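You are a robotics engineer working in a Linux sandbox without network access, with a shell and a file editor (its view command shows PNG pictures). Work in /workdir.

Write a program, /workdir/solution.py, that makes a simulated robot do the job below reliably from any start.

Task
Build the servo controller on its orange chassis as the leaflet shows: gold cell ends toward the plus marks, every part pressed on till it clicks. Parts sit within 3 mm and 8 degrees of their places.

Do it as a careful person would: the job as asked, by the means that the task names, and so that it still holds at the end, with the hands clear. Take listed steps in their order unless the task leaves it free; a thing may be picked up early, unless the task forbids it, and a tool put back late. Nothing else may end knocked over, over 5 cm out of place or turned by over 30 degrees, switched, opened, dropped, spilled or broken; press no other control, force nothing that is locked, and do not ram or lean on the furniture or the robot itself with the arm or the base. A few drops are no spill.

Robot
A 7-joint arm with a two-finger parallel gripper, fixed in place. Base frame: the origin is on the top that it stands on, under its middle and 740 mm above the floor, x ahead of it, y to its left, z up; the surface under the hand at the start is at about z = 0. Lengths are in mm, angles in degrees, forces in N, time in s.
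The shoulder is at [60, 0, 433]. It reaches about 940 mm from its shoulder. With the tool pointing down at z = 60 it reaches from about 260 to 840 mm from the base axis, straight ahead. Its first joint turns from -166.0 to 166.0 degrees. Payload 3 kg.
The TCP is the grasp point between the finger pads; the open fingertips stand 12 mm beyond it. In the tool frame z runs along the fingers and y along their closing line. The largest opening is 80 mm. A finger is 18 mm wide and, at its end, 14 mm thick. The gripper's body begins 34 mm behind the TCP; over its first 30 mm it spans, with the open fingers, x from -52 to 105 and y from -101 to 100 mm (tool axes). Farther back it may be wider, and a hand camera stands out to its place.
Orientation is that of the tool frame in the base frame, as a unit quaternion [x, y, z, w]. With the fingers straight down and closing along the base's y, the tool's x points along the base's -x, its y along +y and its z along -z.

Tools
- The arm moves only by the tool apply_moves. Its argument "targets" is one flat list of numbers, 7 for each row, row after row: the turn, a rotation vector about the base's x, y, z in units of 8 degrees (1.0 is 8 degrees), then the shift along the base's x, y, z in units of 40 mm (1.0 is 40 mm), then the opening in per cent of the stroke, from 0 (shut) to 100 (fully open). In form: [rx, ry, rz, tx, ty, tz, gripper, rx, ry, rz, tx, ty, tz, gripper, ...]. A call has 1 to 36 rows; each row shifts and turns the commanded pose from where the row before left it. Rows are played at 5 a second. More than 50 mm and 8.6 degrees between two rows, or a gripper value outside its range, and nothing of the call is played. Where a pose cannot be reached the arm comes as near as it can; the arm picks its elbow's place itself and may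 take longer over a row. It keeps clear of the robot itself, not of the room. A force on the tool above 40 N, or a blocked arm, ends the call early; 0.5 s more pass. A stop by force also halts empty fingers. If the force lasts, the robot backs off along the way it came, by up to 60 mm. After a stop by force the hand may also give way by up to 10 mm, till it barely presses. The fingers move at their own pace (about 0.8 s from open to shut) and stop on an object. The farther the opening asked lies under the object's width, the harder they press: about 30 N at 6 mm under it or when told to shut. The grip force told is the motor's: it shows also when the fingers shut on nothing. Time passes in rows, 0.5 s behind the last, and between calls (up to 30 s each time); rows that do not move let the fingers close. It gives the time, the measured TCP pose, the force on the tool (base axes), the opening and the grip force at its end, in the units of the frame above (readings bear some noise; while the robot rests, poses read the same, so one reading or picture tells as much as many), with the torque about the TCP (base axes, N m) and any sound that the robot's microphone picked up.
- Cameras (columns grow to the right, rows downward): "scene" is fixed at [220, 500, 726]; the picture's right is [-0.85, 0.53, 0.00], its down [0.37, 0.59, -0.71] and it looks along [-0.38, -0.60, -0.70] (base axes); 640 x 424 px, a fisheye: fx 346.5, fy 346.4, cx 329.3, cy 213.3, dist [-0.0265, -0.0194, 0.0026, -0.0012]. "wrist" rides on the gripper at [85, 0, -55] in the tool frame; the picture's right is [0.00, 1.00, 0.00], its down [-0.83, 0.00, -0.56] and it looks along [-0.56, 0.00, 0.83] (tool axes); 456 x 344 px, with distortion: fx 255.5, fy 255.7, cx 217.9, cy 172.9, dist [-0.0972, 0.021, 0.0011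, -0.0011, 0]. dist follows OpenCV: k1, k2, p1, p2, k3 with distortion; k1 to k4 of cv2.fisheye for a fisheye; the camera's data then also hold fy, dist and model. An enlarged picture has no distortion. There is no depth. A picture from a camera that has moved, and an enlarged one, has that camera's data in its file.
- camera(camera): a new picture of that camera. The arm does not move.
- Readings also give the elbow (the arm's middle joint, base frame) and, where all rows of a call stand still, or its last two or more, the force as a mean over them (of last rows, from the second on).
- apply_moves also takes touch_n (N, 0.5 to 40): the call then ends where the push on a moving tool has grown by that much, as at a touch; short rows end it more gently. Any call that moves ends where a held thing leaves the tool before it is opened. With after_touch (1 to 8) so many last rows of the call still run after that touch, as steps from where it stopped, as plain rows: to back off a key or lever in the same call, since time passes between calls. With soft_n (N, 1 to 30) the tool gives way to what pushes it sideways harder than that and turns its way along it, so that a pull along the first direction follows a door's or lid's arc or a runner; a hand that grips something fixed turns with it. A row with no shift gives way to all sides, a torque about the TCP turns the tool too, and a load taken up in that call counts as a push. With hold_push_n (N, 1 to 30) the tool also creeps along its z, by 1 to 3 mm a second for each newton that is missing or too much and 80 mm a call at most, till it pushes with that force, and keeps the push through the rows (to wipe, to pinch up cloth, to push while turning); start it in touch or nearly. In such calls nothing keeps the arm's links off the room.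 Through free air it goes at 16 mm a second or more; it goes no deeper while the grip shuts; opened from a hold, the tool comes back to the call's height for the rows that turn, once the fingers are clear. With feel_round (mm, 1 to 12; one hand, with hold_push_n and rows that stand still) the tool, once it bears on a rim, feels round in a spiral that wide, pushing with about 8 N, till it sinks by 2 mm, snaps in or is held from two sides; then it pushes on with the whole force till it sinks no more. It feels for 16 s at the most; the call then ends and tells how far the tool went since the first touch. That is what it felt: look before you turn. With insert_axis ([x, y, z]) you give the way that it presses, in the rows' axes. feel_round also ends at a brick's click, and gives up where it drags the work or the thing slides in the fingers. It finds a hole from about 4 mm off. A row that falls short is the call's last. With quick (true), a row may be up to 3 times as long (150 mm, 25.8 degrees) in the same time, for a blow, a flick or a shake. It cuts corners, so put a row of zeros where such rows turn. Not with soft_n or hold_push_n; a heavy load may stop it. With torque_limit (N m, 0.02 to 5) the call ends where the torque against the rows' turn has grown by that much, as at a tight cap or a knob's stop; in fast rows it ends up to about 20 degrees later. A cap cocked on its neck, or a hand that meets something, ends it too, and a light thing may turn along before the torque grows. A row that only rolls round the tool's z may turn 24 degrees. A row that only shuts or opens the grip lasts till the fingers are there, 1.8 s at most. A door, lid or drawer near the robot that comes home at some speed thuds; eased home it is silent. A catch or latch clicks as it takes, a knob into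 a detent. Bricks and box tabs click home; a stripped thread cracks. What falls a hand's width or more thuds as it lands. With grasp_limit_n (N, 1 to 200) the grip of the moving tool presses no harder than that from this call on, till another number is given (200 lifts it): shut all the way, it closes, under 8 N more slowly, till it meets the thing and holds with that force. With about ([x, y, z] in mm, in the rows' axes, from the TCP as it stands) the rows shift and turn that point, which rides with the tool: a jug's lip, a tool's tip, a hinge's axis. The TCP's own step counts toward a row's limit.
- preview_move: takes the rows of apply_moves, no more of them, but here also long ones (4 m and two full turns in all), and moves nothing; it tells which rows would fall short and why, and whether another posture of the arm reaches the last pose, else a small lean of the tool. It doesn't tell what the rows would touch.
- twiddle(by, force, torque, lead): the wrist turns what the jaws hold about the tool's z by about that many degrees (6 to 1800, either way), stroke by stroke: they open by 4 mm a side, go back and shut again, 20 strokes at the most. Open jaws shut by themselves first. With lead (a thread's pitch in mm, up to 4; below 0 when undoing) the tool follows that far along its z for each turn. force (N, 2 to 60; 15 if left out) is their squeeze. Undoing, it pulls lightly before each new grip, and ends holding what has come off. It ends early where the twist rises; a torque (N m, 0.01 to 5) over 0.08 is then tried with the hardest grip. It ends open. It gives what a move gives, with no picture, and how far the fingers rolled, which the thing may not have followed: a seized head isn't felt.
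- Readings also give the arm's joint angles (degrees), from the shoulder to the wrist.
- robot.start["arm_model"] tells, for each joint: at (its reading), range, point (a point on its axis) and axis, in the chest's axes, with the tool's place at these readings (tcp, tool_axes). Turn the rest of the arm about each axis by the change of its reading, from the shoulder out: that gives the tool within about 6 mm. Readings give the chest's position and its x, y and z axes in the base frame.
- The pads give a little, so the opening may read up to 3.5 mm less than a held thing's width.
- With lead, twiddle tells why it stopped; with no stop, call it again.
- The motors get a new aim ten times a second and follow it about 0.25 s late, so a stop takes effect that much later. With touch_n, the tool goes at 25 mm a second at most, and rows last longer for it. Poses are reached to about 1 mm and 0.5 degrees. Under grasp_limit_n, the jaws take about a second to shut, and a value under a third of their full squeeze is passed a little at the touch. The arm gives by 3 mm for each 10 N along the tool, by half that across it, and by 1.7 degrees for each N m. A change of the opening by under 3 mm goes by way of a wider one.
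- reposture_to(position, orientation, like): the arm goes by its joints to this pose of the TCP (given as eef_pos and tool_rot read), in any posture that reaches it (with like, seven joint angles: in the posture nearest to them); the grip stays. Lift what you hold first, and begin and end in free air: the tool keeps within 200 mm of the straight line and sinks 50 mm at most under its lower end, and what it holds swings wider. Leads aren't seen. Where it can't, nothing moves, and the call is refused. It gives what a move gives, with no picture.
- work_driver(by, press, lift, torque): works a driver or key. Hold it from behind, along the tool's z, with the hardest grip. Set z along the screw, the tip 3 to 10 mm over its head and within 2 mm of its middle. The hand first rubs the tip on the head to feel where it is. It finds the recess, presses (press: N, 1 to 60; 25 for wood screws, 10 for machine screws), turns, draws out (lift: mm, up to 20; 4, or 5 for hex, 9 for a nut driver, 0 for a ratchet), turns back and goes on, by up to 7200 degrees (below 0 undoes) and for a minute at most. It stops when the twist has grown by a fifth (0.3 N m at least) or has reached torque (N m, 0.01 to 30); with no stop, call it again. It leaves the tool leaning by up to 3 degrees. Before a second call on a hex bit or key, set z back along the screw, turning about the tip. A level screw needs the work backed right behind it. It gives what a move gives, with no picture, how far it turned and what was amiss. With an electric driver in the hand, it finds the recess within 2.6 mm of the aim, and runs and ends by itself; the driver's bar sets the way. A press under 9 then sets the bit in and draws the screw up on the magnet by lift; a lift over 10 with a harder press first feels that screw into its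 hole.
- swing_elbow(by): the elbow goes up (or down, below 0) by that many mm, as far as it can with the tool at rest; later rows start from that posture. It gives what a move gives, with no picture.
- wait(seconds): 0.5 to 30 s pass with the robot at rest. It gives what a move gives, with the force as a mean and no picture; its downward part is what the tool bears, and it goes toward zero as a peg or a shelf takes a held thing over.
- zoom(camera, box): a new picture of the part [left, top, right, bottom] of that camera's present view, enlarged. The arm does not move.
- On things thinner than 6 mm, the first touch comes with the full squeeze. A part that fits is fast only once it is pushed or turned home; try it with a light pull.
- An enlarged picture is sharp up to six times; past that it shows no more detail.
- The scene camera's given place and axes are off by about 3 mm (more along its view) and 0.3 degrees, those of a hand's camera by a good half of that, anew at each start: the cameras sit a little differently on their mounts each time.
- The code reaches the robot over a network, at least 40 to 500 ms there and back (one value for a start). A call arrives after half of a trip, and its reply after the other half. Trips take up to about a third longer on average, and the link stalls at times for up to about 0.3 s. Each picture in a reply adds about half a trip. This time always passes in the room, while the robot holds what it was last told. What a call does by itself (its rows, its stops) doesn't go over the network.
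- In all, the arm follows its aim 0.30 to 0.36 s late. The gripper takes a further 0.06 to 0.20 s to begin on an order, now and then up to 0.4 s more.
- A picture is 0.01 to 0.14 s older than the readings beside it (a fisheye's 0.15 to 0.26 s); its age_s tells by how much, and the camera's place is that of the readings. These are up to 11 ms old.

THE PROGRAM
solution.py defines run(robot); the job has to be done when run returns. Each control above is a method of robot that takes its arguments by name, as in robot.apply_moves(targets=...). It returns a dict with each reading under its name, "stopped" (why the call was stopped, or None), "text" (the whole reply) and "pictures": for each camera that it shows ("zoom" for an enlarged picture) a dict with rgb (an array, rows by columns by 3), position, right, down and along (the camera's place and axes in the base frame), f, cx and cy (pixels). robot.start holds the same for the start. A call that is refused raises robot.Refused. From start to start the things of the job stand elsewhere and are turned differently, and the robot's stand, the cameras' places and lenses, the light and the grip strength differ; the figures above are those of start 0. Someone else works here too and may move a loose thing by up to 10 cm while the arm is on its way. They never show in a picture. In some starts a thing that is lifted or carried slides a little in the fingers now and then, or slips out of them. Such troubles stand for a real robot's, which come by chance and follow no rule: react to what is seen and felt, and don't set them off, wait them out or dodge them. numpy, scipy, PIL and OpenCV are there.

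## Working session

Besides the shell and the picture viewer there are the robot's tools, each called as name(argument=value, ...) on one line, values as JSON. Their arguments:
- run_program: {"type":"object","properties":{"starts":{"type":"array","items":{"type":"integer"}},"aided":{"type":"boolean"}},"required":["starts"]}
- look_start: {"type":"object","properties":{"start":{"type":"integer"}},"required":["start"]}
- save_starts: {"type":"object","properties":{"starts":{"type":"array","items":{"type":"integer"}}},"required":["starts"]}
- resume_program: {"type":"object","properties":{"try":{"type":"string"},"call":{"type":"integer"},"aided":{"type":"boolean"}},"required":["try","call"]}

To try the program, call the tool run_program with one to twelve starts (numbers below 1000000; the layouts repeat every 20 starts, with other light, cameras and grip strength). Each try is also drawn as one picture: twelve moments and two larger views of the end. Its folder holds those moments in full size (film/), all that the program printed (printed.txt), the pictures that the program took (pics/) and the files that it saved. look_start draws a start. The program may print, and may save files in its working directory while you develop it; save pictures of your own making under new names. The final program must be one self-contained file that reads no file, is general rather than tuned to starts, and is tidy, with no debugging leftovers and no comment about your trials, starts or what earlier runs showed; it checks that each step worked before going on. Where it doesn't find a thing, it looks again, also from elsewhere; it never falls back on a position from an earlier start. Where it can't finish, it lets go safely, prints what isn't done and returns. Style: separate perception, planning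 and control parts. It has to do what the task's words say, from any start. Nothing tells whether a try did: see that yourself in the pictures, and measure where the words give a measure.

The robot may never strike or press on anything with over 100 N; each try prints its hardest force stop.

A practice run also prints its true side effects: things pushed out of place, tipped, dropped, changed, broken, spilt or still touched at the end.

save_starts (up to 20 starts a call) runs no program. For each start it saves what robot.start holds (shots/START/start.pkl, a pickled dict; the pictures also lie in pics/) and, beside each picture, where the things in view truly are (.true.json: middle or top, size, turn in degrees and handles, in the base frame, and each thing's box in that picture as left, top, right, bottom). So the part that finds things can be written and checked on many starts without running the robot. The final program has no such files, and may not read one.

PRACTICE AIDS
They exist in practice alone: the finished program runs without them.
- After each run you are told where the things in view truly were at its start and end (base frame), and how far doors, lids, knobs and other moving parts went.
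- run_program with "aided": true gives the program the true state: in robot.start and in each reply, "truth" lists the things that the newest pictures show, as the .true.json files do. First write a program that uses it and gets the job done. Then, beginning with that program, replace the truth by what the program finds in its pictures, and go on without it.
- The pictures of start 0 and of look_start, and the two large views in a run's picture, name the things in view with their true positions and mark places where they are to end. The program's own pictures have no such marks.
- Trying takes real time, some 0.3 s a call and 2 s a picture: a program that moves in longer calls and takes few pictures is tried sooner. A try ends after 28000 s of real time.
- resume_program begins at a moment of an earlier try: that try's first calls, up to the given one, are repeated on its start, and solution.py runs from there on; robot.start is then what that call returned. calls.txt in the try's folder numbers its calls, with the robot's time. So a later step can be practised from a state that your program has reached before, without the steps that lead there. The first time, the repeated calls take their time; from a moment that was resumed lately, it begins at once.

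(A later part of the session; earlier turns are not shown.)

```bash
kill -- -$(cat /tmp/bash_jobs.1000/bbad168b0b0d/pid); cd /workdir/src; cat a_geometry.py b_shapes.py b_kit.py
```

```text
import itertools
import re
from dataclasses import dataclass, field

import cv2
import numpy as np
from scipy.ndimage import map_coordinates
from scipy.sparse.csgraph import dijkstra
from scipy.spatial.transform import Rotation

inv = np.linalg.inv
norm = np.linalg.norm
CUBE = np.array(list(itertools.product((1, -1), repeat=3)))


class Trouble(Exception):
    """A step did not work; the text says why."""


# ======================================================================================
# Geometry. Lengths are in mm, angles in degrees, poses are 4 x 4 matrices.
# ======================================================================================

def pose(p=(0, 0, 0), yaw=0.0, pitch=0.0, roll=0.0):
    T = np.eye(4)
    T[:3, :3] = Rotation.from_euler('ZYX', [yaw, pitch, roll], degrees=True).as_matrix()
    T[:3, 3] = p
    return T


def twist(step):
    """The pose made of a shift (step[:3]) and a rotation vector (step[3:])."""
    T = pose(step[:3])
    T[:3, :3] = Rotation.from_rotvec(step[3:], degrees=True).as_matrix()
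    return T


def downward(p, yaw=0.0, pitch=0.0, roll=0.0):
    """A tool pose that points down; at yaw 0 it closes along y, with the camera toward -x."""
    return pose(p, yaw, 180 + pitch, roll)


def shifted(T, x=0.0, y=0.0, z=0.0):
    return pose((x, y, z)) @ T


def carry(T, points):
    return np.asarray(points, float) @ T[:3, :3].T + T[:3, 3]


def heading(T):
    return float(np.degrees(np.arctan2(T[1, 0], T[0, 0])))


def turn_between(A, B):
    """The rotation vector, in base axes, that turns A into B."""
    return Rotation.from_matrix(B[:3, :3] @ A[:3, :3].T).as_rotvec(degrees=True)


def apart(A, B):
    return norm(A[:3, 3] - B[:3, 3])


def unit(v):
    return v / np.maximum(norm(v, axis=-1, keepdims=True), 1e-9)


def dot(a, b):
    return (a * b).sum(-1)


def disc(centre, radius):
    return [(centre[0] + radius * np.cos(a), centre[1] + radius * np.sin(a)) for a in np.radians(np.arange(0, 360, 30))]


class Boxes:
    """A set of oriented boxes: frames (n, 4, 4) and half sizes (n, 3)."""

    def __init__(self, frames=(), halves=()):
        self.frames = np.array(frames, float).reshape(-1, 4, 4)
        self.halves = np.array(halves, float).reshape(-1, 3)

    @classmethod
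    def spanning(cls, *spans):
        """Boxes along the axes, each given as (x0, x1, y0, y1, z0, z1)."""
        spans = np.array(spans, float).reshape(-1, 3, 2)
        return cls([pose(middle) for middle in spans.mean(2)], abs(np.diff(spans))[..., 0] / 2)

    def __add__(self, other):
        return Boxes([*self.frames, *other.frames], [*self.halves, *other.halves])

    def at(self, T):
        return Boxes(T @ self.frames, self.halves)

    def local(self, points):
        """Points (n, 3) in the frame of each box, (n, boxes, 3)."""
        axes = self.frames[:, :3, :3]
        origins = np.einsum('bi,bij->bj', self.frames[:, :3, 3], axes)
        return (points @ axes.transpose(1, 0, 2).reshape(3, -1)).reshape(len(points), len(axes), 3) - origins

    def distance(self, points, cap=150.0):
        """From points (..., 3) to the nearest box, up to the cap."""
        flat = np.reshape(points, (-1, 3))
        middles, spans = self.frames[:, :3, 3], dot(abs(self.frames[:, :3, :3]), self.halves[:, None]) + cap
        near = ((middles - spans < flat.max(0)) & (middles + spans > flat.min(0))).all(1)
        out = np.maximum(abs(Boxes(self.frames[near], self.halves[near]).local(flat)) - self.halves[near], 0)
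        return np.sqrt(np.einsum('nbi,nbi->nb', out, out).min(1, initial=cap ** 2)).reshape(np.shape(points)[:-1])

    def hide(self, points, eye, slack=0.0):
        """Whether a box, grown by the slack, lies between each point and the eye."""
        start = self.local(np.reshape(points, (-1, 3)))
        way = self.local(eye[None]) - start + 1e-9
        low, high = ((side * (self.halves + slack) - start) / way for side in (-1, 1))
        return (np.maximum(low, high).min(-1, initial=1) > np.minimum(low, high).max(-1, initial=0)).any(1)

    def gap(self, poses, other, cap=60.0):
        """For each pose of these boxes, their gap to the other boxes, by separating axes."""
        frames = np.reshape(poses, (-1, 1, 4, 4)) @ self.frames
        offsets = other.frames[:, :3, 3] - frames[:, :, None, :3, 3]
        out = abs(other.local(frames[..., :3, 3].reshape(-1, 3))).reshape(offsets.shape) - other.halves
        n, a, b = np.nonzero(norm(np.maximum(out, 0), axis=-1) < norm(self.halves, axis=1)[:, None] + cap)
        mine, theirs = frames[n, a, :3, :3], other.frames[b, :3, :3]
        rows, other_rows = mine.transpose(0, 2, 1), theirs.transpose(0, 2, 1)
        crossed = np.cross(rows[:, :, None], other_rows[:, None]).reshape(-1, 9, 3)
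        axes = np.concatenate([rows, other_rows, unit(crossed)], 1)
        apartness = (abs(dot(axes, offsets[n, a, b, None])) - dot(abs(axes @ mine), self.halves[a, None])
                     - dot(abs(axes @ theirs), other.halves[b, None]))
        apartness[norm(axes, axis=-1) < 0.5] = -1e4
        gaps = np.full(len(frames), float(cap))
        np.minimum.at(gaps, n, apartness.max(1, initial=-1e4))
        return gaps


# ======================================================================================
# What the kit looks like, and where the leaflet puts each part
# ======================================================================================

WOOD, ORANGE, RED, PURPLE, BLUE, GREEN, YELLOW, DARK, LIGHT, MUDDY = (1 << bit for bit in range(10))
GREY = DARK | LIGHT


@dataclass
class Solid:
    """A convex prism of one colour. The edges of a detail count only in the last passes of a fit."""
    outline: np.ndarray
    low: float
    high: float
    colour: int
    detail: bool = False
    frame: np.ndarray = field(default_factory=pose)

    @property
    def round(self):
        return len(self.outline) > 4

    def box(self):
        (x0, y0), (x1, y1) = self.outline.min(0), self.outline.max(0)
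        return Boxes.spanning((x0, x1, y0, y1, self.low, self.high)).at(self.frame)


def block(x, y, length, width, low, high, colour, detail=False, frame=pose()):
    corners = np.array([(-1, -1), (1, -1), (1, 1), (-1, 1)]) * (length / 2, width / 2) + (x, y)
    return Solid(corners, low, high, colour, detail, frame)


def rod(x, y, diameter, low, high, colour, detail=False, frame=pose()):
    angles = np.linspace(0, 2 * np.pi, 32, endpoint=False)
    return Solid(np.c_[np.cos(angles), np.sin(angles)] * diameter / 2 + (x, y), low, high, colour, detail, frame)


def socket(x, length, width, low, high, wall=2.0):
    return ([block(x + s * (length - wall) / 2, 0, wall, width, low, high, DARK, True) for s in (1, -1)]
            + [block(x, s * (width - wall) / 2, length - wall, wall, low, high, DARK, True) for s in (1, -1)])


class Shape:
    """Solids, sampled along their edges and over their faces, so that they can be matched to a picture.

    The colour gives the shape away; it looks the same after a turn by its period, or after any if that is 0.
    """

    def __init__(self, colour, period, spacing, solids):
        self.colour, self.period, self.solids = colour, period, solids
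        self.boxes = sum((solid.box() for solid in solids), Boxes())
        edges, faces, corners, planes, self.first_planes = [], [], [], [], []
        for index, solid in enumerate(solids):
            sides = len(solid.outline)
            low, high = (carry(solid.frame, np.c_[solid.outline, [z] * sides]) for z in (solid.low, solid.high))
            up, following = solid.frame[:3, 2], np.roll(np.arange(sides), -1)
            normals = unit(np.cross(low[following] - low, up))
            self.first_planes.append(len(planes))
            planes.extend(np.c_[[*normals, up, -up], [*dot(normals, low), up @ high[0], -up @ low[0]]])
            thin = solid.high - solid.low < 0.3
            for i, j in enumerate(following):
                lines = [(high[i], high[j], normals[i], up, False)]
                if not thin:
                    lines += [(low[i], low[j], normals[i], -up, False), (low[j], high[j], normals[i], normals[j], solid.round)]
                    if not solid.round or i % 4 == 0:
                        faces += [(*p, *normals[i], solid.colour) for p in
                                  self.over(low[i], low[j] - low[i], high[i] - low[i], 1.6 * spacing)]
                for a, b, first, second, smooth in lines:
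                    count = max(int(norm(b - a) / spacing), 1)
                    if smooth or not solid.round or i % max(int(spacing / norm(b - a)), 1) == 0:
                        edges += [(*(a + (b - a) * (k + 0.5) / count), *unit(b - a), *first, *second, smooth, solid.detail, index)
                                  for k in range(count)]
            for rim, normal in ((high, up), (low, -up)):
                a, b, d = rim[0], rim[sides // 4], rim[3 * sides // 4]
                faces += [(*p, *normal, solid.colour) for p in self.over(a, b - a, d - a, 1.6 * spacing)]
            corners += [*low, *high]
        self.edge_table, self.corners, self.planes = np.array(edges), np.array(corners), np.array(planes)
        self.face_table = np.random.default_rng(0).permutation(faces)
        self.middle = (self.corners.min(0) + self.corners.max(0)) / 2
        self.size = np.ptp(self.corners, axis=0)
        self.bounds = Boxes([pose(self.middle)], [self.size / 2])

    @staticmethod
    def over(corner, first, second, spacing):
        shares = [(np.arange(n) + 0.5) / n for n in (max(round(norm(side) / spacing), 1) for side in (first, second))]
        return [corner + a * first + b * second for a, b in itertools.product(*shares)]

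    def unhidden(self, points, eye):
        """Whether no solid lies between each point and the eye."""
        slope = unit(eye - points) @ self.planes[:, :3].T
        at = (self.planes[:, 3] - 0.03 - points @ self.planes[:, :3].T) / np.where(abs(slope) < 1e-9, 1e-9, slope)
        enters = np.maximum.reduceat(np.where(slope < 0, at, 0), self.first_planes, axis=1)
        leaves = np.minimum.reduceat(np.where(slope >= 0, at, 1e4), self.first_planes, axis=1)
        return ~(leaves > np.maximum(enters, 0)).any(1)

    def edges(self, eye, details=True):
        """Rows (point, direction, ...) of the edge samples that an eye in the shape's frame can see."""
        table = self.edge_table
        first, second = (dot(eye - table[:, :3], table[:, k:k + 3]) > 0 for k in (6, 9))
        table = table[np.where(table[:, 12] > 0, first ^ second, first | second) & (details | (table[:, 13] == 0))]
        return table[self.unhidden(table[:, :3], eye)]

    def faces(self, eye):
        """Points on the faces that the eye can see, their colours, and how squarely each is seen."""
        table = self.face_table[dot(unit(eye - self.face_table[:, :3]), self.face_table[:, 3:6]) > 0.15]
        table = table[self.unhidden(table[:, :3], eye)]
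        return table[:, :3], table[:, 6].astype(int), dot(unit(eye - table[:, :3]), table[:, 3:6])


PLATE_TOP, BOARD_TOP, HOOD_TOP, REST_TOP, FOOT = 23.0, 9.0, 40.0, 4.0, 6.0
BOARD_Y, SHAFT_X = 24.0, 67.0
HOLDER_X, HOLDER_Y, HOLDER_TOP, CELL_BED = 52.0, -32.0, 39.5, 26.5
PLUS_X, PLUS_Y = 26.0, -50.0
SOCKETS = {'display module': (-60, 25, 29), 'driver module': (-29, 20, 31), 'relay': (-3, 17.7, 21.8),
           'fuse': (19, 12.4, 21.8), 'terminal block': (41.3, 15.3, 24.3)}
ALONG_X = pose((0, 0, 9), pitch=90)


def holder(x):
    return ([block(x + s * 34.8, HOLDER_Y, 2.4, 20, PLATE_TOP, HOLDER_TOP, DARK, True) for s in (1, -1)]
            + [block(x + s * 22, HOLDER_Y + t * 11.1, 5.5, 2.5, PLATE_TOP, 36.4, DARK, True) for s in (1, -1) for t in (1, -1)]
            + [block(x, HOLDER_Y, 67, 12, PLATE_TOP, CELL_BED, DARK)])


CHASSIS = Shape(ORANGE, 360, 5, [
    block(0, -3.6, 240, 155, 0, 18.4, GREY), block(0, 0, 204, 124, 20, PLATE_TOP, ORANGE), *holder(-HOLDER_X), *holder(HOLDER_X),
    rod(0, HOLDER_Y, 17.5, PLATE_TOP, 28.3, DARK | ORANGE, True)])
BOARD = Shape(GREEN, 360, 4, [
    block(0, 0, 159.6, 55.6, 0, 8, GREY), block(0, 0, 158.8, 54.8, 8, BOARD_TOP, GREEN),
    block(SHAFT_X, 0, 12, 12, BOARD_TOP, 18, GREY), rod(SHAFT_X, 0, 6, 18, 51, GREY | WOOD | GREEN, True),
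    *[wall for x, length, width in SOCKETS.values() for wall in socket(x, length, width, BOARD_TOP, 14)]])
DISPLAY = Shape(DARK, 180, 2, [
    block(0, 0, 20, 24, 0, FOOT, DARK), block(0, 0, 26, 29.6, FOOT, 7.6, BLUE | DARK, True),
    block(0, 0, 25, 27.8, 7.6, 16.4, GREY | WOOD), block(0, 0, 22, 24, 16.6, 16.7, DARK)])
DRIVER = Shape(RED, 180, 2, [
    block(0, 0, 15, 26, 0, FOOT, DARK), block(0, 0, 20, 31.8, FOOT, 7.6, RED),
    *[block(0, s * 13.6, 10, 2.6, 7.6, 9.8, DARK, True) for s in (1, -1)], block(0, 0, 13.4, 22, 7.6, 20.8, GREY | WOOD)])
RELAY = Shape(BLUE, 180, 1.5, [block(0, 0, 13, 17, 0, FOOT, DARK), block(0, 0, 15, 19, FOOT, 21, BLUE)])
FUSE = Shape(YELLOW, 180, 1.5, [block(0, 0, 7.5, 17, 0, FOOT, DARK), block(0, 0, 9, 19.8, FOOT, 19, YELLOW)])
TERMINAL = Shape(GREEN, 180, 1.5, [
    block(0, 0, 10.6, 19.6, 0, FOOT, DARK), block(0, 0, 12.8, 21.8, FOOT, 19, GREEN),
    *[rod(0, y, 3.6, 19.2, 19.4, GREY | GREEN, True) for y in (-7.5, -2.5, 2.5, 7.5)]])
BUZZER = Shape(DARK, 0, 1.5, [
    rod(0, 0, 11.5, 0, FOOT, DARK), rod(0, 0, 15.9, FOOT, 17.8, DARK), rod(0, 0, 3, 18, 18.1, GREY, True)])
KNOB = Shape(DARK, 0, 1.5, [rod(0, 0, 17.9, 0, 15.6, DARK), rod(0, 0, 13.2, 16.7, 16.8, LIGHT | WOOD)])
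CELL = Shape(PURPLE, 360, 2, [
    rod(0, 0, 18, -31.8, 20.6, PURPLE, frame=ALONG_X), rod(0, 0, 18, 20.6, 31.6, YELLOW | ORANGE, frame=ALONG_X)])
HOOD = Shape(ORANGE, 360, 5, [
    block(0, 0, 204, 124, 0, HOOD_TOP, ORANGE), block(0, -5, 53, 14, HOOD_TOP, 58, ORANGE, True),
    block(-13, 25, 130, 38, HOOD_TOP, 40.1, ~0), block(0, -41.8, 76, 12.6, HOOD_TOP, 40.1, GREY),
    rod(SHAFT_X, BOARD_Y, 9.2, HOOD_TOP, 40.1, ~0, True)])
CELL_REST = Shape(GREY, 180, 4, [
    block(0, 0, 56, 84, 0, REST_TOP, GREY | PURPLE),
    *[block(x, y, 6, 2.5, REST_TOP, 13.5, GREY | PURPLE, True) for x in (-22, 22) for y in (-35, -13, 13, 35)]])

# The leaflet's frame lies in the middle of its front edge; the sheet leans back from there.
LEAFLET_WIDTH = 420.0
LEAFLET = Boxes.spanning((-216, 216, -5, 95, 0, 300)).at(pose(roll=-27))


@dataclass(eq=False)
class Part:
    """A part of the kit.

    It is held with the fingertips at one of its tips, closing along its y axis turned by across, and let go at the drop above
    its seat. It is then pressed on at its top, with no more than the push: the board pops off if one of its ends is leant on.
    """
    name: str
    shape: Shape
    seat: np.ndarray = None
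    tips: list = None
    width: float = None
    top: tuple = None
    push: float = 6.0
    drop: float = 2.5
    across: float = 0.0
    place: np.ndarray = None
    last_seen: np.ndarray = None
    fitted: bool = False


def kit():
    """The parts, in the leaflet's order."""
    def module(name, shape, tip, width):
        seat = pose((SOCKETS[name][0], BOARD_Y, PLATE_TOP + BOARD_TOP + 1))
        return Part(name, shape, seat, [(0, 0, tip)], width, (0, 0, shape.size[2]))

    def cell(name, x):
        return Part(name, CELL, pose((x, HOLDER_Y, CELL_BED + 1.5)), [(0.6, 0, 8.5)], 65, (0, 0, 18), push=18, drop=6.5, across=90)

    return [Part('main board', BOARD, pose((0, BOARD_Y, PLATE_TOP)), [(x, 0, 2) for x in (0, 14, -14, 45, -45, 54, -54)], 56,
                 (8, 23, BOARD_TOP), push=12),
            module('display module', DISPLAY, 9, 28), module('driver module', DRIVER, 11, 22),
            module('relay', RELAY, 8, 19), module('fuse', FUSE, 8, 20), module('terminal block', TERMINAL, 8, 22),
            Part('buzzer', BUZZER, pose((0, HOLDER_Y, PLATE_TOP)), [(0, 0, 13)], 16, (0, 0, 18), push=12, drop=4),
            cell('first cell', -HOLDER_X), cell('second cell', HOLDER_X),
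            Part('hood', HOOD, pose((0, 0, PLATE_TOP)), [(0, -5, 42.5), (0, -5, 48)], 14, (0, -5, 58), push=12),
            Part('knob', KNOB, pose((SHAFT_X, BOARD_Y, 65)), [(0, 0, 4)], 18, (0, 0, 16.8))]
```

```bash
cd /workdir/src; cat c_vision.py c_search.py c_world.py
```

```text
# ======================================================================================
# Perception: pictures, and matching shapes to them
# ======================================================================================

# Coloured classes as (direction, tolerance, least strength) in the plane of log(red / green), log(blue / green).
HUES = {ORANGE: (-42, 22, 0.62), RED: (-4, 19, 0.5), PURPLE: (58, 24, 0.3), BLUE: (132, 28, 0.3),
        GREEN: (-146, 30, 0.22), YELLOW: (-80, 16, 0.75)}
WOOD_CHROMA = np.array([0.19, -0.32])
LEVEL_MOVES, ALL_MOVES = (0, 1, 5), (0, 1, 2, 3, 4, 5)


def colour_classes(rgb):
    level = cv2.GaussianBlur(rgb.astype(np.float32), (0, 0), 0.6) + 6
    a, b = np.log(level[..., 0] / level[..., 1]), np.log(level[..., 2] / level[..., 1])
    strength, direction, value = np.hypot(a, b), np.degrees(np.arctan2(b, a)), level.max(-1)
    woodiness = (a * WOOD_CHROMA[0] + b * WOOD_CHROMA[1]) / (WOOD_CHROMA @ WOOD_CHROMA)
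    wood = (woodiness > 0.58) & (woodiness < 1.8) & (abs(direction + 58) < 17)
    usual = np.median(value[wood]) if wood.mean() > 0.03 else 140.0
    classes = np.where(wood & (value > 0.3 * usual), WOOD, 0)
    for colour, (hue, tolerance, least) in HUES.items():
        classes |= colour * ((abs((direction - hue + 180) % 360 - 180) < tolerance) & (strength > least) & (value > 0.22 * usual))
    neutral = strength < 0.24
    classes |= DARK * ((neutral & (value < 0.66 * usual)) | ((strength < 0.6) & (value < 0.36 * usual)))
    classes |= LIGHT * (neutral & (value > 0.56 * usual) & ~wood)
    return np.where(classes > 0, classes, MUDDY)


class View:
    """A picture of the hand's camera, taken with the tool at this pose and the camera at this pose in the tool's frame."""

    def __init__(self, picture, tool, mount, opening):
        self.rgb, self.tool, self.camera = np.asarray(picture['rgb']), tool, tool @ mount
        self.height, self.width = self.rgb.shape[:2]
        self.focal = np.array([picture['f'], picture.get('fy', picture['f'])])
        self.centre = np.array([picture['cx'], picture['cy']]) - 0.5
        self.distortion = np.array(picture.get('dist', np.zeros(5)), float)
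        self.classes = colour_classes(self.rgb)
        self.blurs = {}
        self.clear = ~self.covered(fingers(opening).at(tool), 1.0)

    def covered(self, boxes, slack):
        """The pixels that these boxes, grown by the slack, cover."""
        mask = np.zeros((self.height, self.width), np.uint8)
        for frame, half in zip(boxes.frames, boxes.halves):
            pixels = self.project(carry(frame, CUBE * (half + slack)))
            cv2.fillConvexPoly(mask, cv2.convexHull(np.clip(pixels, -2e4, 2e4).astype(np.int32)), 1)
        return mask > 0

    def distort(self, xy):
        k1, k2, p1, p2, k3 = self.distortion
        x, y, r2 = xy[..., 0], xy[..., 1], np.minimum(dot(xy, xy), 2.0)
        tangential = np.stack([2 * p1 * x * y + p2 * (r2 + 2 * x * x), p1 * (r2 + 2 * y * y) + 2 * p2 * x * y], -1)
        return xy * (1 + r2 * (k1 + r2 * (k2 + r2 * k3)))[..., None] + tangential

    def project(self, points, camera=None):
        local = carry(inv(self.camera if camera is None else camera), points)
        return self.distort(np.clip(local[..., :2] / np.maximum(local[..., 2:], 1.0), -30, 30)) * self.focal + self.centre

    def on_level(self, pixels, z):
        """Where the rays of these pixels meet the level z."""
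        xy = seen = (np.asarray(pixels, float) - self.centre) / self.focal
        for _ in range(8):
            xy = xy + seen - self.distort(xy)
        rays = np.concatenate([xy, np.ones_like(xy[..., :1])], -1) @ self.camera[:3, :3].T
        return self.camera[:3, 3] + rays * (z - self.camera[2, 3]) / np.minimum(rays[..., 2:], -0.05)

    def pixels_per_mm(self, point):
        return self.focal[0] / max(carry(inv(self.camera), point)[2], 1.0)

    def shows(self, pixels, border=1):
        inside = ((pixels >= border) & (pixels <= np.array([self.width, self.height]) - 1 - border)).all(-1)
        return inside & self.lookup(self.clear, pixels)

    def lookup(self, image, pixels):
        return image[np.clip(np.rint(pixels[..., 1]), 0, self.height - 1).astype(int),
                     np.clip(np.rint(pixels[..., 0]), 0, self.width - 1).astype(int)]

    def profiles(self, pixels, blur):
        """The picture's colours at these pixels, blurred, on a scale that suits dark and bright places alike."""
        if blur not in self.blurs:
            self.blurs[blur] = cv2.GaussianBlur(np.sqrt(self.rgb.astype(np.float32) + 8), (0, 0), blur)
        at = [pixels[..., 1], pixels[..., 0]]
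        return np.stack([map_coordinates(self.blurs[blur][..., k], at, order=1, mode='nearest') for k in range(3)], -1)

    def eye(self, T):
        return carry(inv(T), self.camera[:3, 3])


@dataclass
class EdgeMatch:
    """Edge samples of a shape, and the edges of one picture that were found across them."""
    view: View
    rows: np.ndarray
    targets: np.ndarray
    normals: np.ndarray
    weights: np.ndarray

    def misses(self, T, camera=None):
        return dot(self.view.project(carry(T, self.rows[:, :3]), camera) - self.targets, self.normals)


def match_edges(view, shape, T, reach):
    """Look across each visible edge, up to reach mm either way, for the picture's sharpest change."""
    scale = view.pixels_per_mm(carry(T, shape.middle))
    rows = shape.edges(view.eye(T), details=reach < 1.7 and scale > 1.2)
    rows = rows[view.shows(view.project(carry(T, rows[:, :3])), 3)]
    pixels = view.project(carry(T, rows[:, :3]))
    normals = unit(view.project(carry(T, rows[:, :3] + rows[:, 3:6])) - pixels) @ [[0, 1], [-1, 0]]
    span = max(reach * scale, 2.0)
    step = max(span / 14, 0.5)
    offsets = np.arange(-np.ceil(span / step) - 1, np.ceil(span / step) + 1.5) * step
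    blur = 0.7 if step < 0.9 else 1.5 if step < 2 else 3.0
    colours = view.profiles(pixels[:, None] + offsets[:, None] * normals[:, None], blur)
    change = norm(colours[:, 2:] - colours[:, :-2], axis=-1) / (2 * step) * max(blur, 1.0)
    peak = (change[:, 1:-1] >= change[:, 2:]) & (change[:, 1:-1] >= change[:, :-2])
    merit = peak * np.minimum(change[:, 1:-1], 0.7 + 0.3 * change[:, 1:-1]) * np.exp(-(offsets[2:-2] / span) ** 2)
    best, each = merit.argmax(1) + 1, np.arange(len(rows))
    before, at, after = (change[each, best + k] for k in (-1, 0, 1))
    found = offsets[best + 1] + step * np.clip(0.5 * (after - before) / np.maximum(2 * at - before - after, 1e-6), -1, 1)
    weights = np.clip((at - 0.1) / 0.5, 0, 1) * (merit.max(1, initial=0) > 0)
    return EdgeMatch(view, rows, pixels + found[:, None] * normals, normals, weights)


def robust_solve(misses, weights, spread, stiffness):
    """The parameters that make misses(parameters) small, with outliers played down; stiffness holds them near 0."""
    x = np.zeros(len(stiffness))
    now = misses(x)
    slopes = np.stack([(misses(step) - now) / 0.01 for step in 0.01 * np.eye(len(x))], -1)
    for widen in (4, 2, 1.4, 1, 1, 1):
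        w = weights / (1 + ((now + slopes @ x) / (spread * widen)) ** 2) ** 2
        x = -np.linalg.solve((slopes.T * w) @ slopes + np.diag(stiffness), (slopes.T * w) @ now)
    return x


def moved_by(T, shape, moves, amounts, axes):
    """T after small moves about the shape's middle; moves 0 to 2 shift along these axes, 3 to 5 turn round them."""
    step, pivot = np.zeros(6), pose(carry(T, shape.middle))
    step[list(moves)], pivot[:3, :3] = amounts, axes
    return pivot @ twist(step) @ inv(pivot) @ T


def refine(shape, T, views, reaches, moves=LEVEL_MOVES, axes=np.eye(3)):
    """Move a shape until its edges lie on those of the pictures."""
    for reach in reaches:
        matches = [match_edges(view, shape, T, reach) for view in views]
        spread = np.concatenate([np.full(len(m.rows), max(0.3 * reach * m.view.pixels_per_mm(carry(T, shape.middle)), 0.7))
                                 for m in matches])
        amounts = robust_solve(lambda x: np.concatenate([m.misses(moved_by(T, shape, moves, x, axes)) for m in matches]),
                               np.concatenate([m.weights for m in matches]), spread, np.full(len(moves), 0.5))
        T = moved_by(T, shape, moves, amounts, axes)
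    return T


def calibrate(shape, T, views, mount):
    """The pose of a fixed shape and the camera's pose on the hand, from pictures taken from all round, near and far."""
    for reach in (10, 8, 6, 5, 4, 3, 1.6, 1.2, 0.8, 0.6):
        matches = [match_edges(view, shape, T, reach) for view in views]
        moves = (0, 1, 2, 5)

        def misses(x):
            moved = moved_by(T, shape, moves, x[6:], np.eye(3))
            return np.concatenate([m.misses(moved, m.view.camera @ twist(x[:6])) for m in matches])

        x = robust_solve(misses, np.concatenate([m.weights for m in matches]), max(0.6 * reach, 0.6), np.full(10, 0.5))
        T, mount = moved_by(T, shape, moves, x[6:], np.eye(3)), mount @ twist(x[:6])
        for view in views:
            view.camera = view.tool @ mount
    return T, mount


# ======================================================================================
# Perception: finding things
# ======================================================================================

SURE, GOOD, LIKELY = 0.78, 0.68, 0.6


def blobs(view, shape, colour=None, but=Boxes()):
    """The places where the picture has a patch, of the shape's colour or the given one, about as large as the shape."""
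    patches = ((view.classes & (colour or shape.colour)) > 0) & view.clear & ~view.covered(but, 2.0)
    joint = max(int(min(shape.size) * view.focal[0] / view.camera[2, 3] / 2), 1) if shape is DRIVER else 1
    patches = cv2.morphologyEx(patches.astype(np.uint8), cv2.MORPH_CLOSE, np.ones((joint, joint)))
    _, _, stats, centres = cv2.connectedComponentsWithStats(patches)
    spots = view.on_level(centres[1:], shape.middle[2])
    areas = stats[1:, cv2.CC_STAT_AREA] / np.array([view.pixels_per_mm(spot) ** 2 for spot in spots])
    shares = areas / np.prod(np.sort(shape.size)[1:])
    return spots[(shares > (0.04 if shape is DRIVER else 0.15)) & (shares < 4) & (stats[1:, cv2.CC_STAT_AREA] >= 5)]


def on_wood(view, shape, spot):
    """Whether the picture shows the bench's wood round a shape at this spot."""
    rings = np.array([disc(spot, shape.size.max() / 2 + gap) for gap in (14, 30)]).reshape(-1, 2)
    pixels = view.project(np.c_[rings, np.zeros(len(rings))])
    return ((view.lookup(view.classes, pixels) & WOOD) > 0)[view.shows(pixels)].sum() >= 7


def colour_match(view, shape, T, shifts=np.zeros((1, 3)), most=1000):
    """For each shift of T, from 0 to 1: the faces have their colours, and the shape's own colour ends at its outline."""
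    points, colours, squareness = shape.faces(view.eye(T))
    centre = carry(T, shape.middle)
    weights, agreement = np.zeros(len(shifts)), np.zeros(len(shifts))
    for colour in np.unique(colours):
        group = np.nonzero(colours == colour)[0]
        weight, group = squareness[group].sum() ** 0.4, group[:most]
        pixels = view.project(carry(T, points[group]) + shifts[:, None])
        shown = view.shows(pixels) * squareness[group] * weight / squareness[group].sum()
        weights += shown.sum(1)
        agreement += (shown * ((view.lookup(view.classes, pixels) & colour) > 0)).sum(1)
    around = outline(view, shape, T, 2 + 0.02 * shape.size.max() * view.pixels_per_mm(centre))
    around = around + (view.project(centre + shifts) - view.project(centre))[:, None]
    shown = view.shows(around)
    spill = (shown & ((view.lookup(view.classes, around) & shape.colour) > 0)).sum(1) / np.maximum(shown.sum(1), 1)
    in_sight = view.shows(view.project(carry(T, points[:30]) + shifts[:, None])).mean(1)
    return agreement / np.maximum(weights, 1e-6) * (1 - 0.6 * spill) * np.minimum(2 * in_sight, 1)


def outline(view, shape, T, gap):
    """Pixels all round the shape's picture, gap pixels outside it."""
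    hull = cv2.convexHull(view.project(carry(T, shape.corners)).astype(np.float32))[:, 0]
    sides = np.roll(hull, -1, 0) - hull
    ends = np.cumsum(norm(sides, axis=1))
    along = (np.arange(40) + 0.5) / 40 * ends[-1]
    side = np.searchsorted(ends, along)
    way = unit(sides[side])
    return hull[side] + sides[side] - way * (ends[side] - along)[:, None] + gap * way @ [[0, -1], [1, 0]]


def edge_match(view, shape, T):
    """The share of the shape's edges that the picture shows in their place."""
    match = match_edges(view, shape, T, 1.5)
    tolerance = max(0.45 * view.pixels_per_mm(carry(T, shape.middle)), 0.8)
    return float((np.minimum(2 * match.weights, 1) * np.exp(-(match.misses(T) / tolerance) ** 4)).sum() / max(len(match.rows), 20))


def likeness(view, shape, T):
    """From 0 to 1, how well the picture shows the shape at T."""
    return float(np.sqrt(colour_match(view, shape, T)[0] * edge_match(view, shape, T)))


def best_shifts(view, shape, T, yaws, step, count):
    """For each turn of T about the upright, the shift on a grid that suits the colours best, as (score, pose); best first."""
    shifts = step * np.array([(x, y, 0) for x in range(-count, count + 1) for y in range(-count, count + 1)])
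    shifts = shifts[norm(shifts, axis=1).argsort()]
    guesses = []
    for yaw in yaws:
        turned = moved_by(T, shape, (5,), (yaw,), np.eye(3))
        scores = colour_match(view, shape, turned, shifts, 40 if count > 3 else 200)
        guesses.append((scores.max(), shifted(turned, *shifts[scores.argmax()])))
    return sorted(guesses, key=lambda guess: -guess[0])


def locate(view, shape, spot, rests=(pose(),)):
    """The likeness and the pose of the shape's best fit near a spot, resting in one of the given ways."""
    step, guesses = shape.size.max() / 16, []
    for rest in rests:
        period = shape.period if abs(rest[2, 2]) > 0.9 else 360
        T = shifted(rest, *(spot - carry(rest, shape.middle))[:2])
        guesses += best_shifts(view, shape, T, np.arange(0, max(period, 1), 12), step, 4)
    guesses.sort(key=lambda guess: -guess[0])
    tried, best = [], (0.0, None)
    for score, T in guesses:
        if len(tried) == 3 + len(rests) or score < max(0.75 * guesses[0][0], 0.3):
            break
        if all(norm(turn_between(T, other)) > 30 for other in tried):
            tried.append(T)
            for finer in (2, 5):
                T = best_shifts(view, shape, T, np.array([0, -6, 6, -12, 12]) / finer, step / finer, 2)[0][1]
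            T = refine(shape, T, [view], (3, 2, 1.5, 1.2, 0.8, 0.6))
            best = max(best, (likeness(view, shape, T), T), key=lambda fit: fit[0])
    return best


@dataclass(eq=False)
class Sighting:
    score: float
    shape: Shape
    place: np.ndarray

    def clashes(self, other):
        """Whether both cannot be true, as one lies within the other. A cell may lie on its rest."""
        return ({self.shape, other.shape} != {CELL, CELL_REST} and apart(self.place, other.place) < 250
                and self.shape.bounds.gap(self.place, other.shape.bounds.at(other.place))[0] < -5)


class Search:
    """Collects, picture by picture, sightings of some parts among things that are known."""

    def __init__(self, parts, assembly, known):
        self.parts, self.assembly, self.known, self.sightings, self.tried = parts, assembly, known, [], []

    def leads(self, view):
        """(shape, spot) for each patch of a wide picture that deserves a closer look."""
        for shape in sorted({part.shape for part in self.parts}, key=lambda shape: -shape.size.prod()):
            for spot in [*blobs(view, shape, but=self.assembly), *blobs(view, shape, ~WOOD, self.assembly)]:
                sure = [s for s in self.sightings if s.score > (LIKELY if s.shape.size.max() > 100 else SURE)]
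                taken = sum((s.shape.bounds.at(s.place) for s in sure if {s.shape, shape} != {CELL, CELL_REST}), self.known)
                if (sum(s.shape is shape and s.score > SURE for s in sure) < sum(part.shape is shape for part in self.parts)
                        and norm(spot - SHOULDER) < 950 and on_wood(view, shape, spot)
                        and not taken.hide(spot, view.camera[:3, 3], -2)[0]
                        and not any(tried is shape and norm(spot - at) < 0.4 * shape.size.max() and (seen is view or score < 0.4)
                                    for tried, at, seen, score in self.tried)):
                    self.tried.append([shape, spot, view, 0.0])
                    yield shape, spot

    def judge(self, view, shape, spot):
        """Follow up the last lead in an enlarged picture."""
        patches = [at for at in blobs(view, shape, but=self.assembly) if norm(at - spot) < 0.7 * shape.size.max()]
        score, place = locate(view, shape, np.mean(patches, axis=0)) if patches else (0.0, None)
        self.tried[-1][3] = score
        if score > 0.4:
            new = Sighting(score, shape, place)
            if not any(old.score >= score and old.clashes(new) for old in self.sightings):
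                self.sightings = [old for old in self.sightings if not old.clashes(new)] + [new]

    def best(self, least):
        """Pairs of a part and the best sighting of its shape that scores at least this much."""
        left = sorted((s for s in self.sightings if s.score >= least), key=lambda sighting: -sighting.score)
        for part in self.parts:
            sighting = next((s for s in left if s.shape is part.shape), None)
            if sighting is not None:
                left.remove(sighting)
                yield part, sighting


def plus_end(views, chassis, holder_x):
    """1 or -1: the way along the chassis's x in which the white plus mark lies from the middle of a cell holder."""
    patch = np.array([(x, y, PLATE_TOP) for x in range(-5, 6) for y in range(-4, 5)])
    paleness = {1: [], -1: []}
    for view, end in itertools.product(views, paleness):
        pixels = view.project(carry(chassis, patch + (holder_x + end * PLUS_X, PLUS_Y, 0)))
        if view.shows(pixels).all():
            green = view.lookup(view.rgb[..., 1], pixels)
            paleness[end].append(np.percentile(green, 92) - np.percentile(green, 45))
    log('plus', {k: np.round(v) for k, v in paleness.items()})  # DEV
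    return max(paleness, key=lambda end: np.median(paleness[end] or 0))


GRID_STEP = 6.0
GRID = np.stack(np.meshgrid(np.arange(-700, 1200, GRID_STEP), np.arange(-1000, 1000, GRID_STEP), 0.0), -1)[:, :, 0]
OWN_BODY = Boxes.spanning((-202, 147, -133, 217, 69, 100), (-112, 112, -112, 112, 0, 70), (-30, 140, -100, 100, 100, 500))


class Bench:
    """What is known of the work place: the chassis, the parts, the leaflet, the walls and whatever else stands there."""

    def __init__(self, hand_at, scene_camera):
        self.parts, self.chassis, self.views = kit(), None, []
        self.sure_room = disc((60, 0), 330) + disc(hand_at, 160)
        self.scene_camera = Boxes([pose(scene_camera)], [(60, 60, 60)])
        self.leaflet = self.cell_rest = self.walls = self.strangers = self.vacated = Boxes()
        self.wood = np.zeros(GRID.shape[:2], bool)

    def assembly(self, but=None, fine=False):
        """The chassis and the parts fitted to it."""
        if self.chassis is None:
            return Boxes()
        fitted = [(p.shape.boxes if fine else p.shape.bounds).at(p.place) for p in self.parts if p.fitted and p is not but]
        return sum(fitted, (CHASSIS.boxes if fine else CHASSIS.bounds).at(self.chassis))

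    def loose(self, but=None):
        return sum((p.shape.bounds.at(p.place) for p in self.parts if not p.fitted and p.place is not None and p is not but), Boxes())

    def fixtures(self):
        return self.walls + self.scene_camera + self.leaflet + self.cell_rest + self.strangers

    def room(self, but=None, fine=False):
        """All that the arm must keep off, but for one part."""
        return self.fixtures() + self.assembly(but, fine) + self.loose(but)

    def settled(self, shape, T):
        """T, moved onto the bench or the cell rest if the shape's lowest point is that near it."""
        lowest, levels = carry(T, shape.corners)[:, 2].min(), [self.chassis[2, 3]]
        if self.cell_rest.distance(carry(T, shape.middle)) < 10:
            levels = [self.chassis[2, 3] + REST_TOP]
        return next((shifted(T, z=level - lowest) for level in levels if abs(level - lowest) < 4.5), T)

    def note(self, part, T):
        """The part lies at T now; None if it isn't known where."""
        if part.place is not None:
            self.vacated += part.shape.bounds.at(part.place)
            part.last_seen = part.place[:3, 3]
        part.place = T

    def map_out(self):
        """Wall in the wood that was seen, and put boxes round the things on it that are not known."""
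        known = OWN_BODY + self.leaflet + self.cell_rest + self.assembly() + self.loose() + self.vacated
        wood, strange = np.zeros((2, *GRID.shape[:2]), bool)
        for view in self.views:
            pixels = view.project(GRID)
            shown, wooden = view.shows(pixels), (view.lookup(view.classes, pixels) & WOOD) > 0
            wood |= shown & wooden
            strange[shown & ~wooden] |= ~known.hide(GRID[shown & ~wooden], view.camera[:3, 3], 7)
        _, patches = cv2.connectedComponents(cv2.morphologyEx(wood.astype(np.uint8), cv2.MORPH_OPEN, np.ones((3, 3))))
        in_reach = np.bincount(patches[norm(GRID - (60, 0, 0), axis=-1) < 560])
        self.wood = np.isin(patches, [label for label in np.nonzero(in_reach > 150)[0] if label > 0])
        rim = cv2.convexHull(np.array([*GRID[self.wood][:, :2], *self.sure_room], np.float32))
        rim = cv2.approxPolyDP(rim, 12, True)[:, 0].astype(float)
        self.walls = Boxes()
        for a, b in zip(rim, np.roll(rim, -1, 0)):
            along = pose((*a, 0), np.degrees(np.arctan2(*(b - a)[::-1])))
            self.walls += Boxes.spanning((-100, norm(b - a) + 100, -400, 0, -100, 1500)).at(along)
        strange &= ~wood & (self.walls.distance(GRID, 30) > 15) & (norm(GRID - (60, 0, 0), axis=-1) < 900)
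        self.strangers = self.boxes_round(cv2.morphologyEx(strange.astype(np.uint8), cv2.MORPH_OPEN, np.ones((2, 2))))

    def boxes_round(self, cells):
        """Boxes over these cells of the grid, as high as no wood was seen through them."""
        _, labels = cv2.connectedComponents(cells)
        points, boxes = GRID[cells > 0], Boxes()
        heights = np.full(len(points), 280.0)
        for z, view in itertools.product(range(15, 280, 15), self.views):
            pixels = view.project(points + (0, 0, z))
            through = view.shows(pixels) & ((view.lookup(view.classes, pixels) & WOOD) > 0)
            heights[through] = np.minimum(heights[through], z)
        _, groups = np.unique(np.c_[labels[cells > 0], points[:, :2] // 100], axis=0, return_inverse=True)
        for group in np.unique(groups):
            (x, y), (length, width), yaw = cv2.minAreaRect(points[groups == group, :2].astype(np.float32))
            height = np.percentile(heights[groups == group], 90)
            boxes += Boxes([pose((x, y, height / 2), yaw)], [(length / 2 + 4, width / 2 + 4, height / 2)])
        return boxes

    def find_leaflet(self):
        """Look behind the chassis for the leaflet's front edge: wood before it and at both ends, and none behind."""
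        along = np.linspace(-0.48, 0.48, 15) * LEAFLET_WIDTH
        wooden = [(x, -9) for x in along] + [(s * (LEAFLET_WIDTH / 2 + 12), y) for s in (1, -1) for y in (-9, 3, 9)]
        paper = [(x, y) for x in along for y in (9, 40)]
        probes, wanted = np.array(wooden + paper), np.arange(len(wooden + paper)) < len(wooden)
        spots = np.array(list(itertools.product(range(-200, 200, 5), range(110, 400, 3))))
        yaws, scores = np.arange(-25, 25.1, 1.5), []
        for yaw in yaws:
            points = (spots[:, None] + probes @ pose(yaw=yaw)[:2, :2].T) @ self.chassis[:2, :2].T + self.chassis[:2, 3]
            cells = np.clip(np.rint((points - GRID[0, 0, :2]) / GRID_STEP).astype(int), 0, np.array(self.wood.shape[::-1]) - 1)
            right = self.wood[cells[..., 1], cells[..., 0]] == wanted
            scores.append((right[:, wanted].mean(1) + right[:, ~wanted].mean(1)) / 2)
        turn, spot = np.nonzero(np.array(scores) > max(np.max(scores) - 0.012, 0.8))
        if len(turn):
            self.leaflet = LEAFLET.at(self.chassis @ pose((*np.median(spots[spot], axis=0), 0), np.median(yaws[turn])))
```

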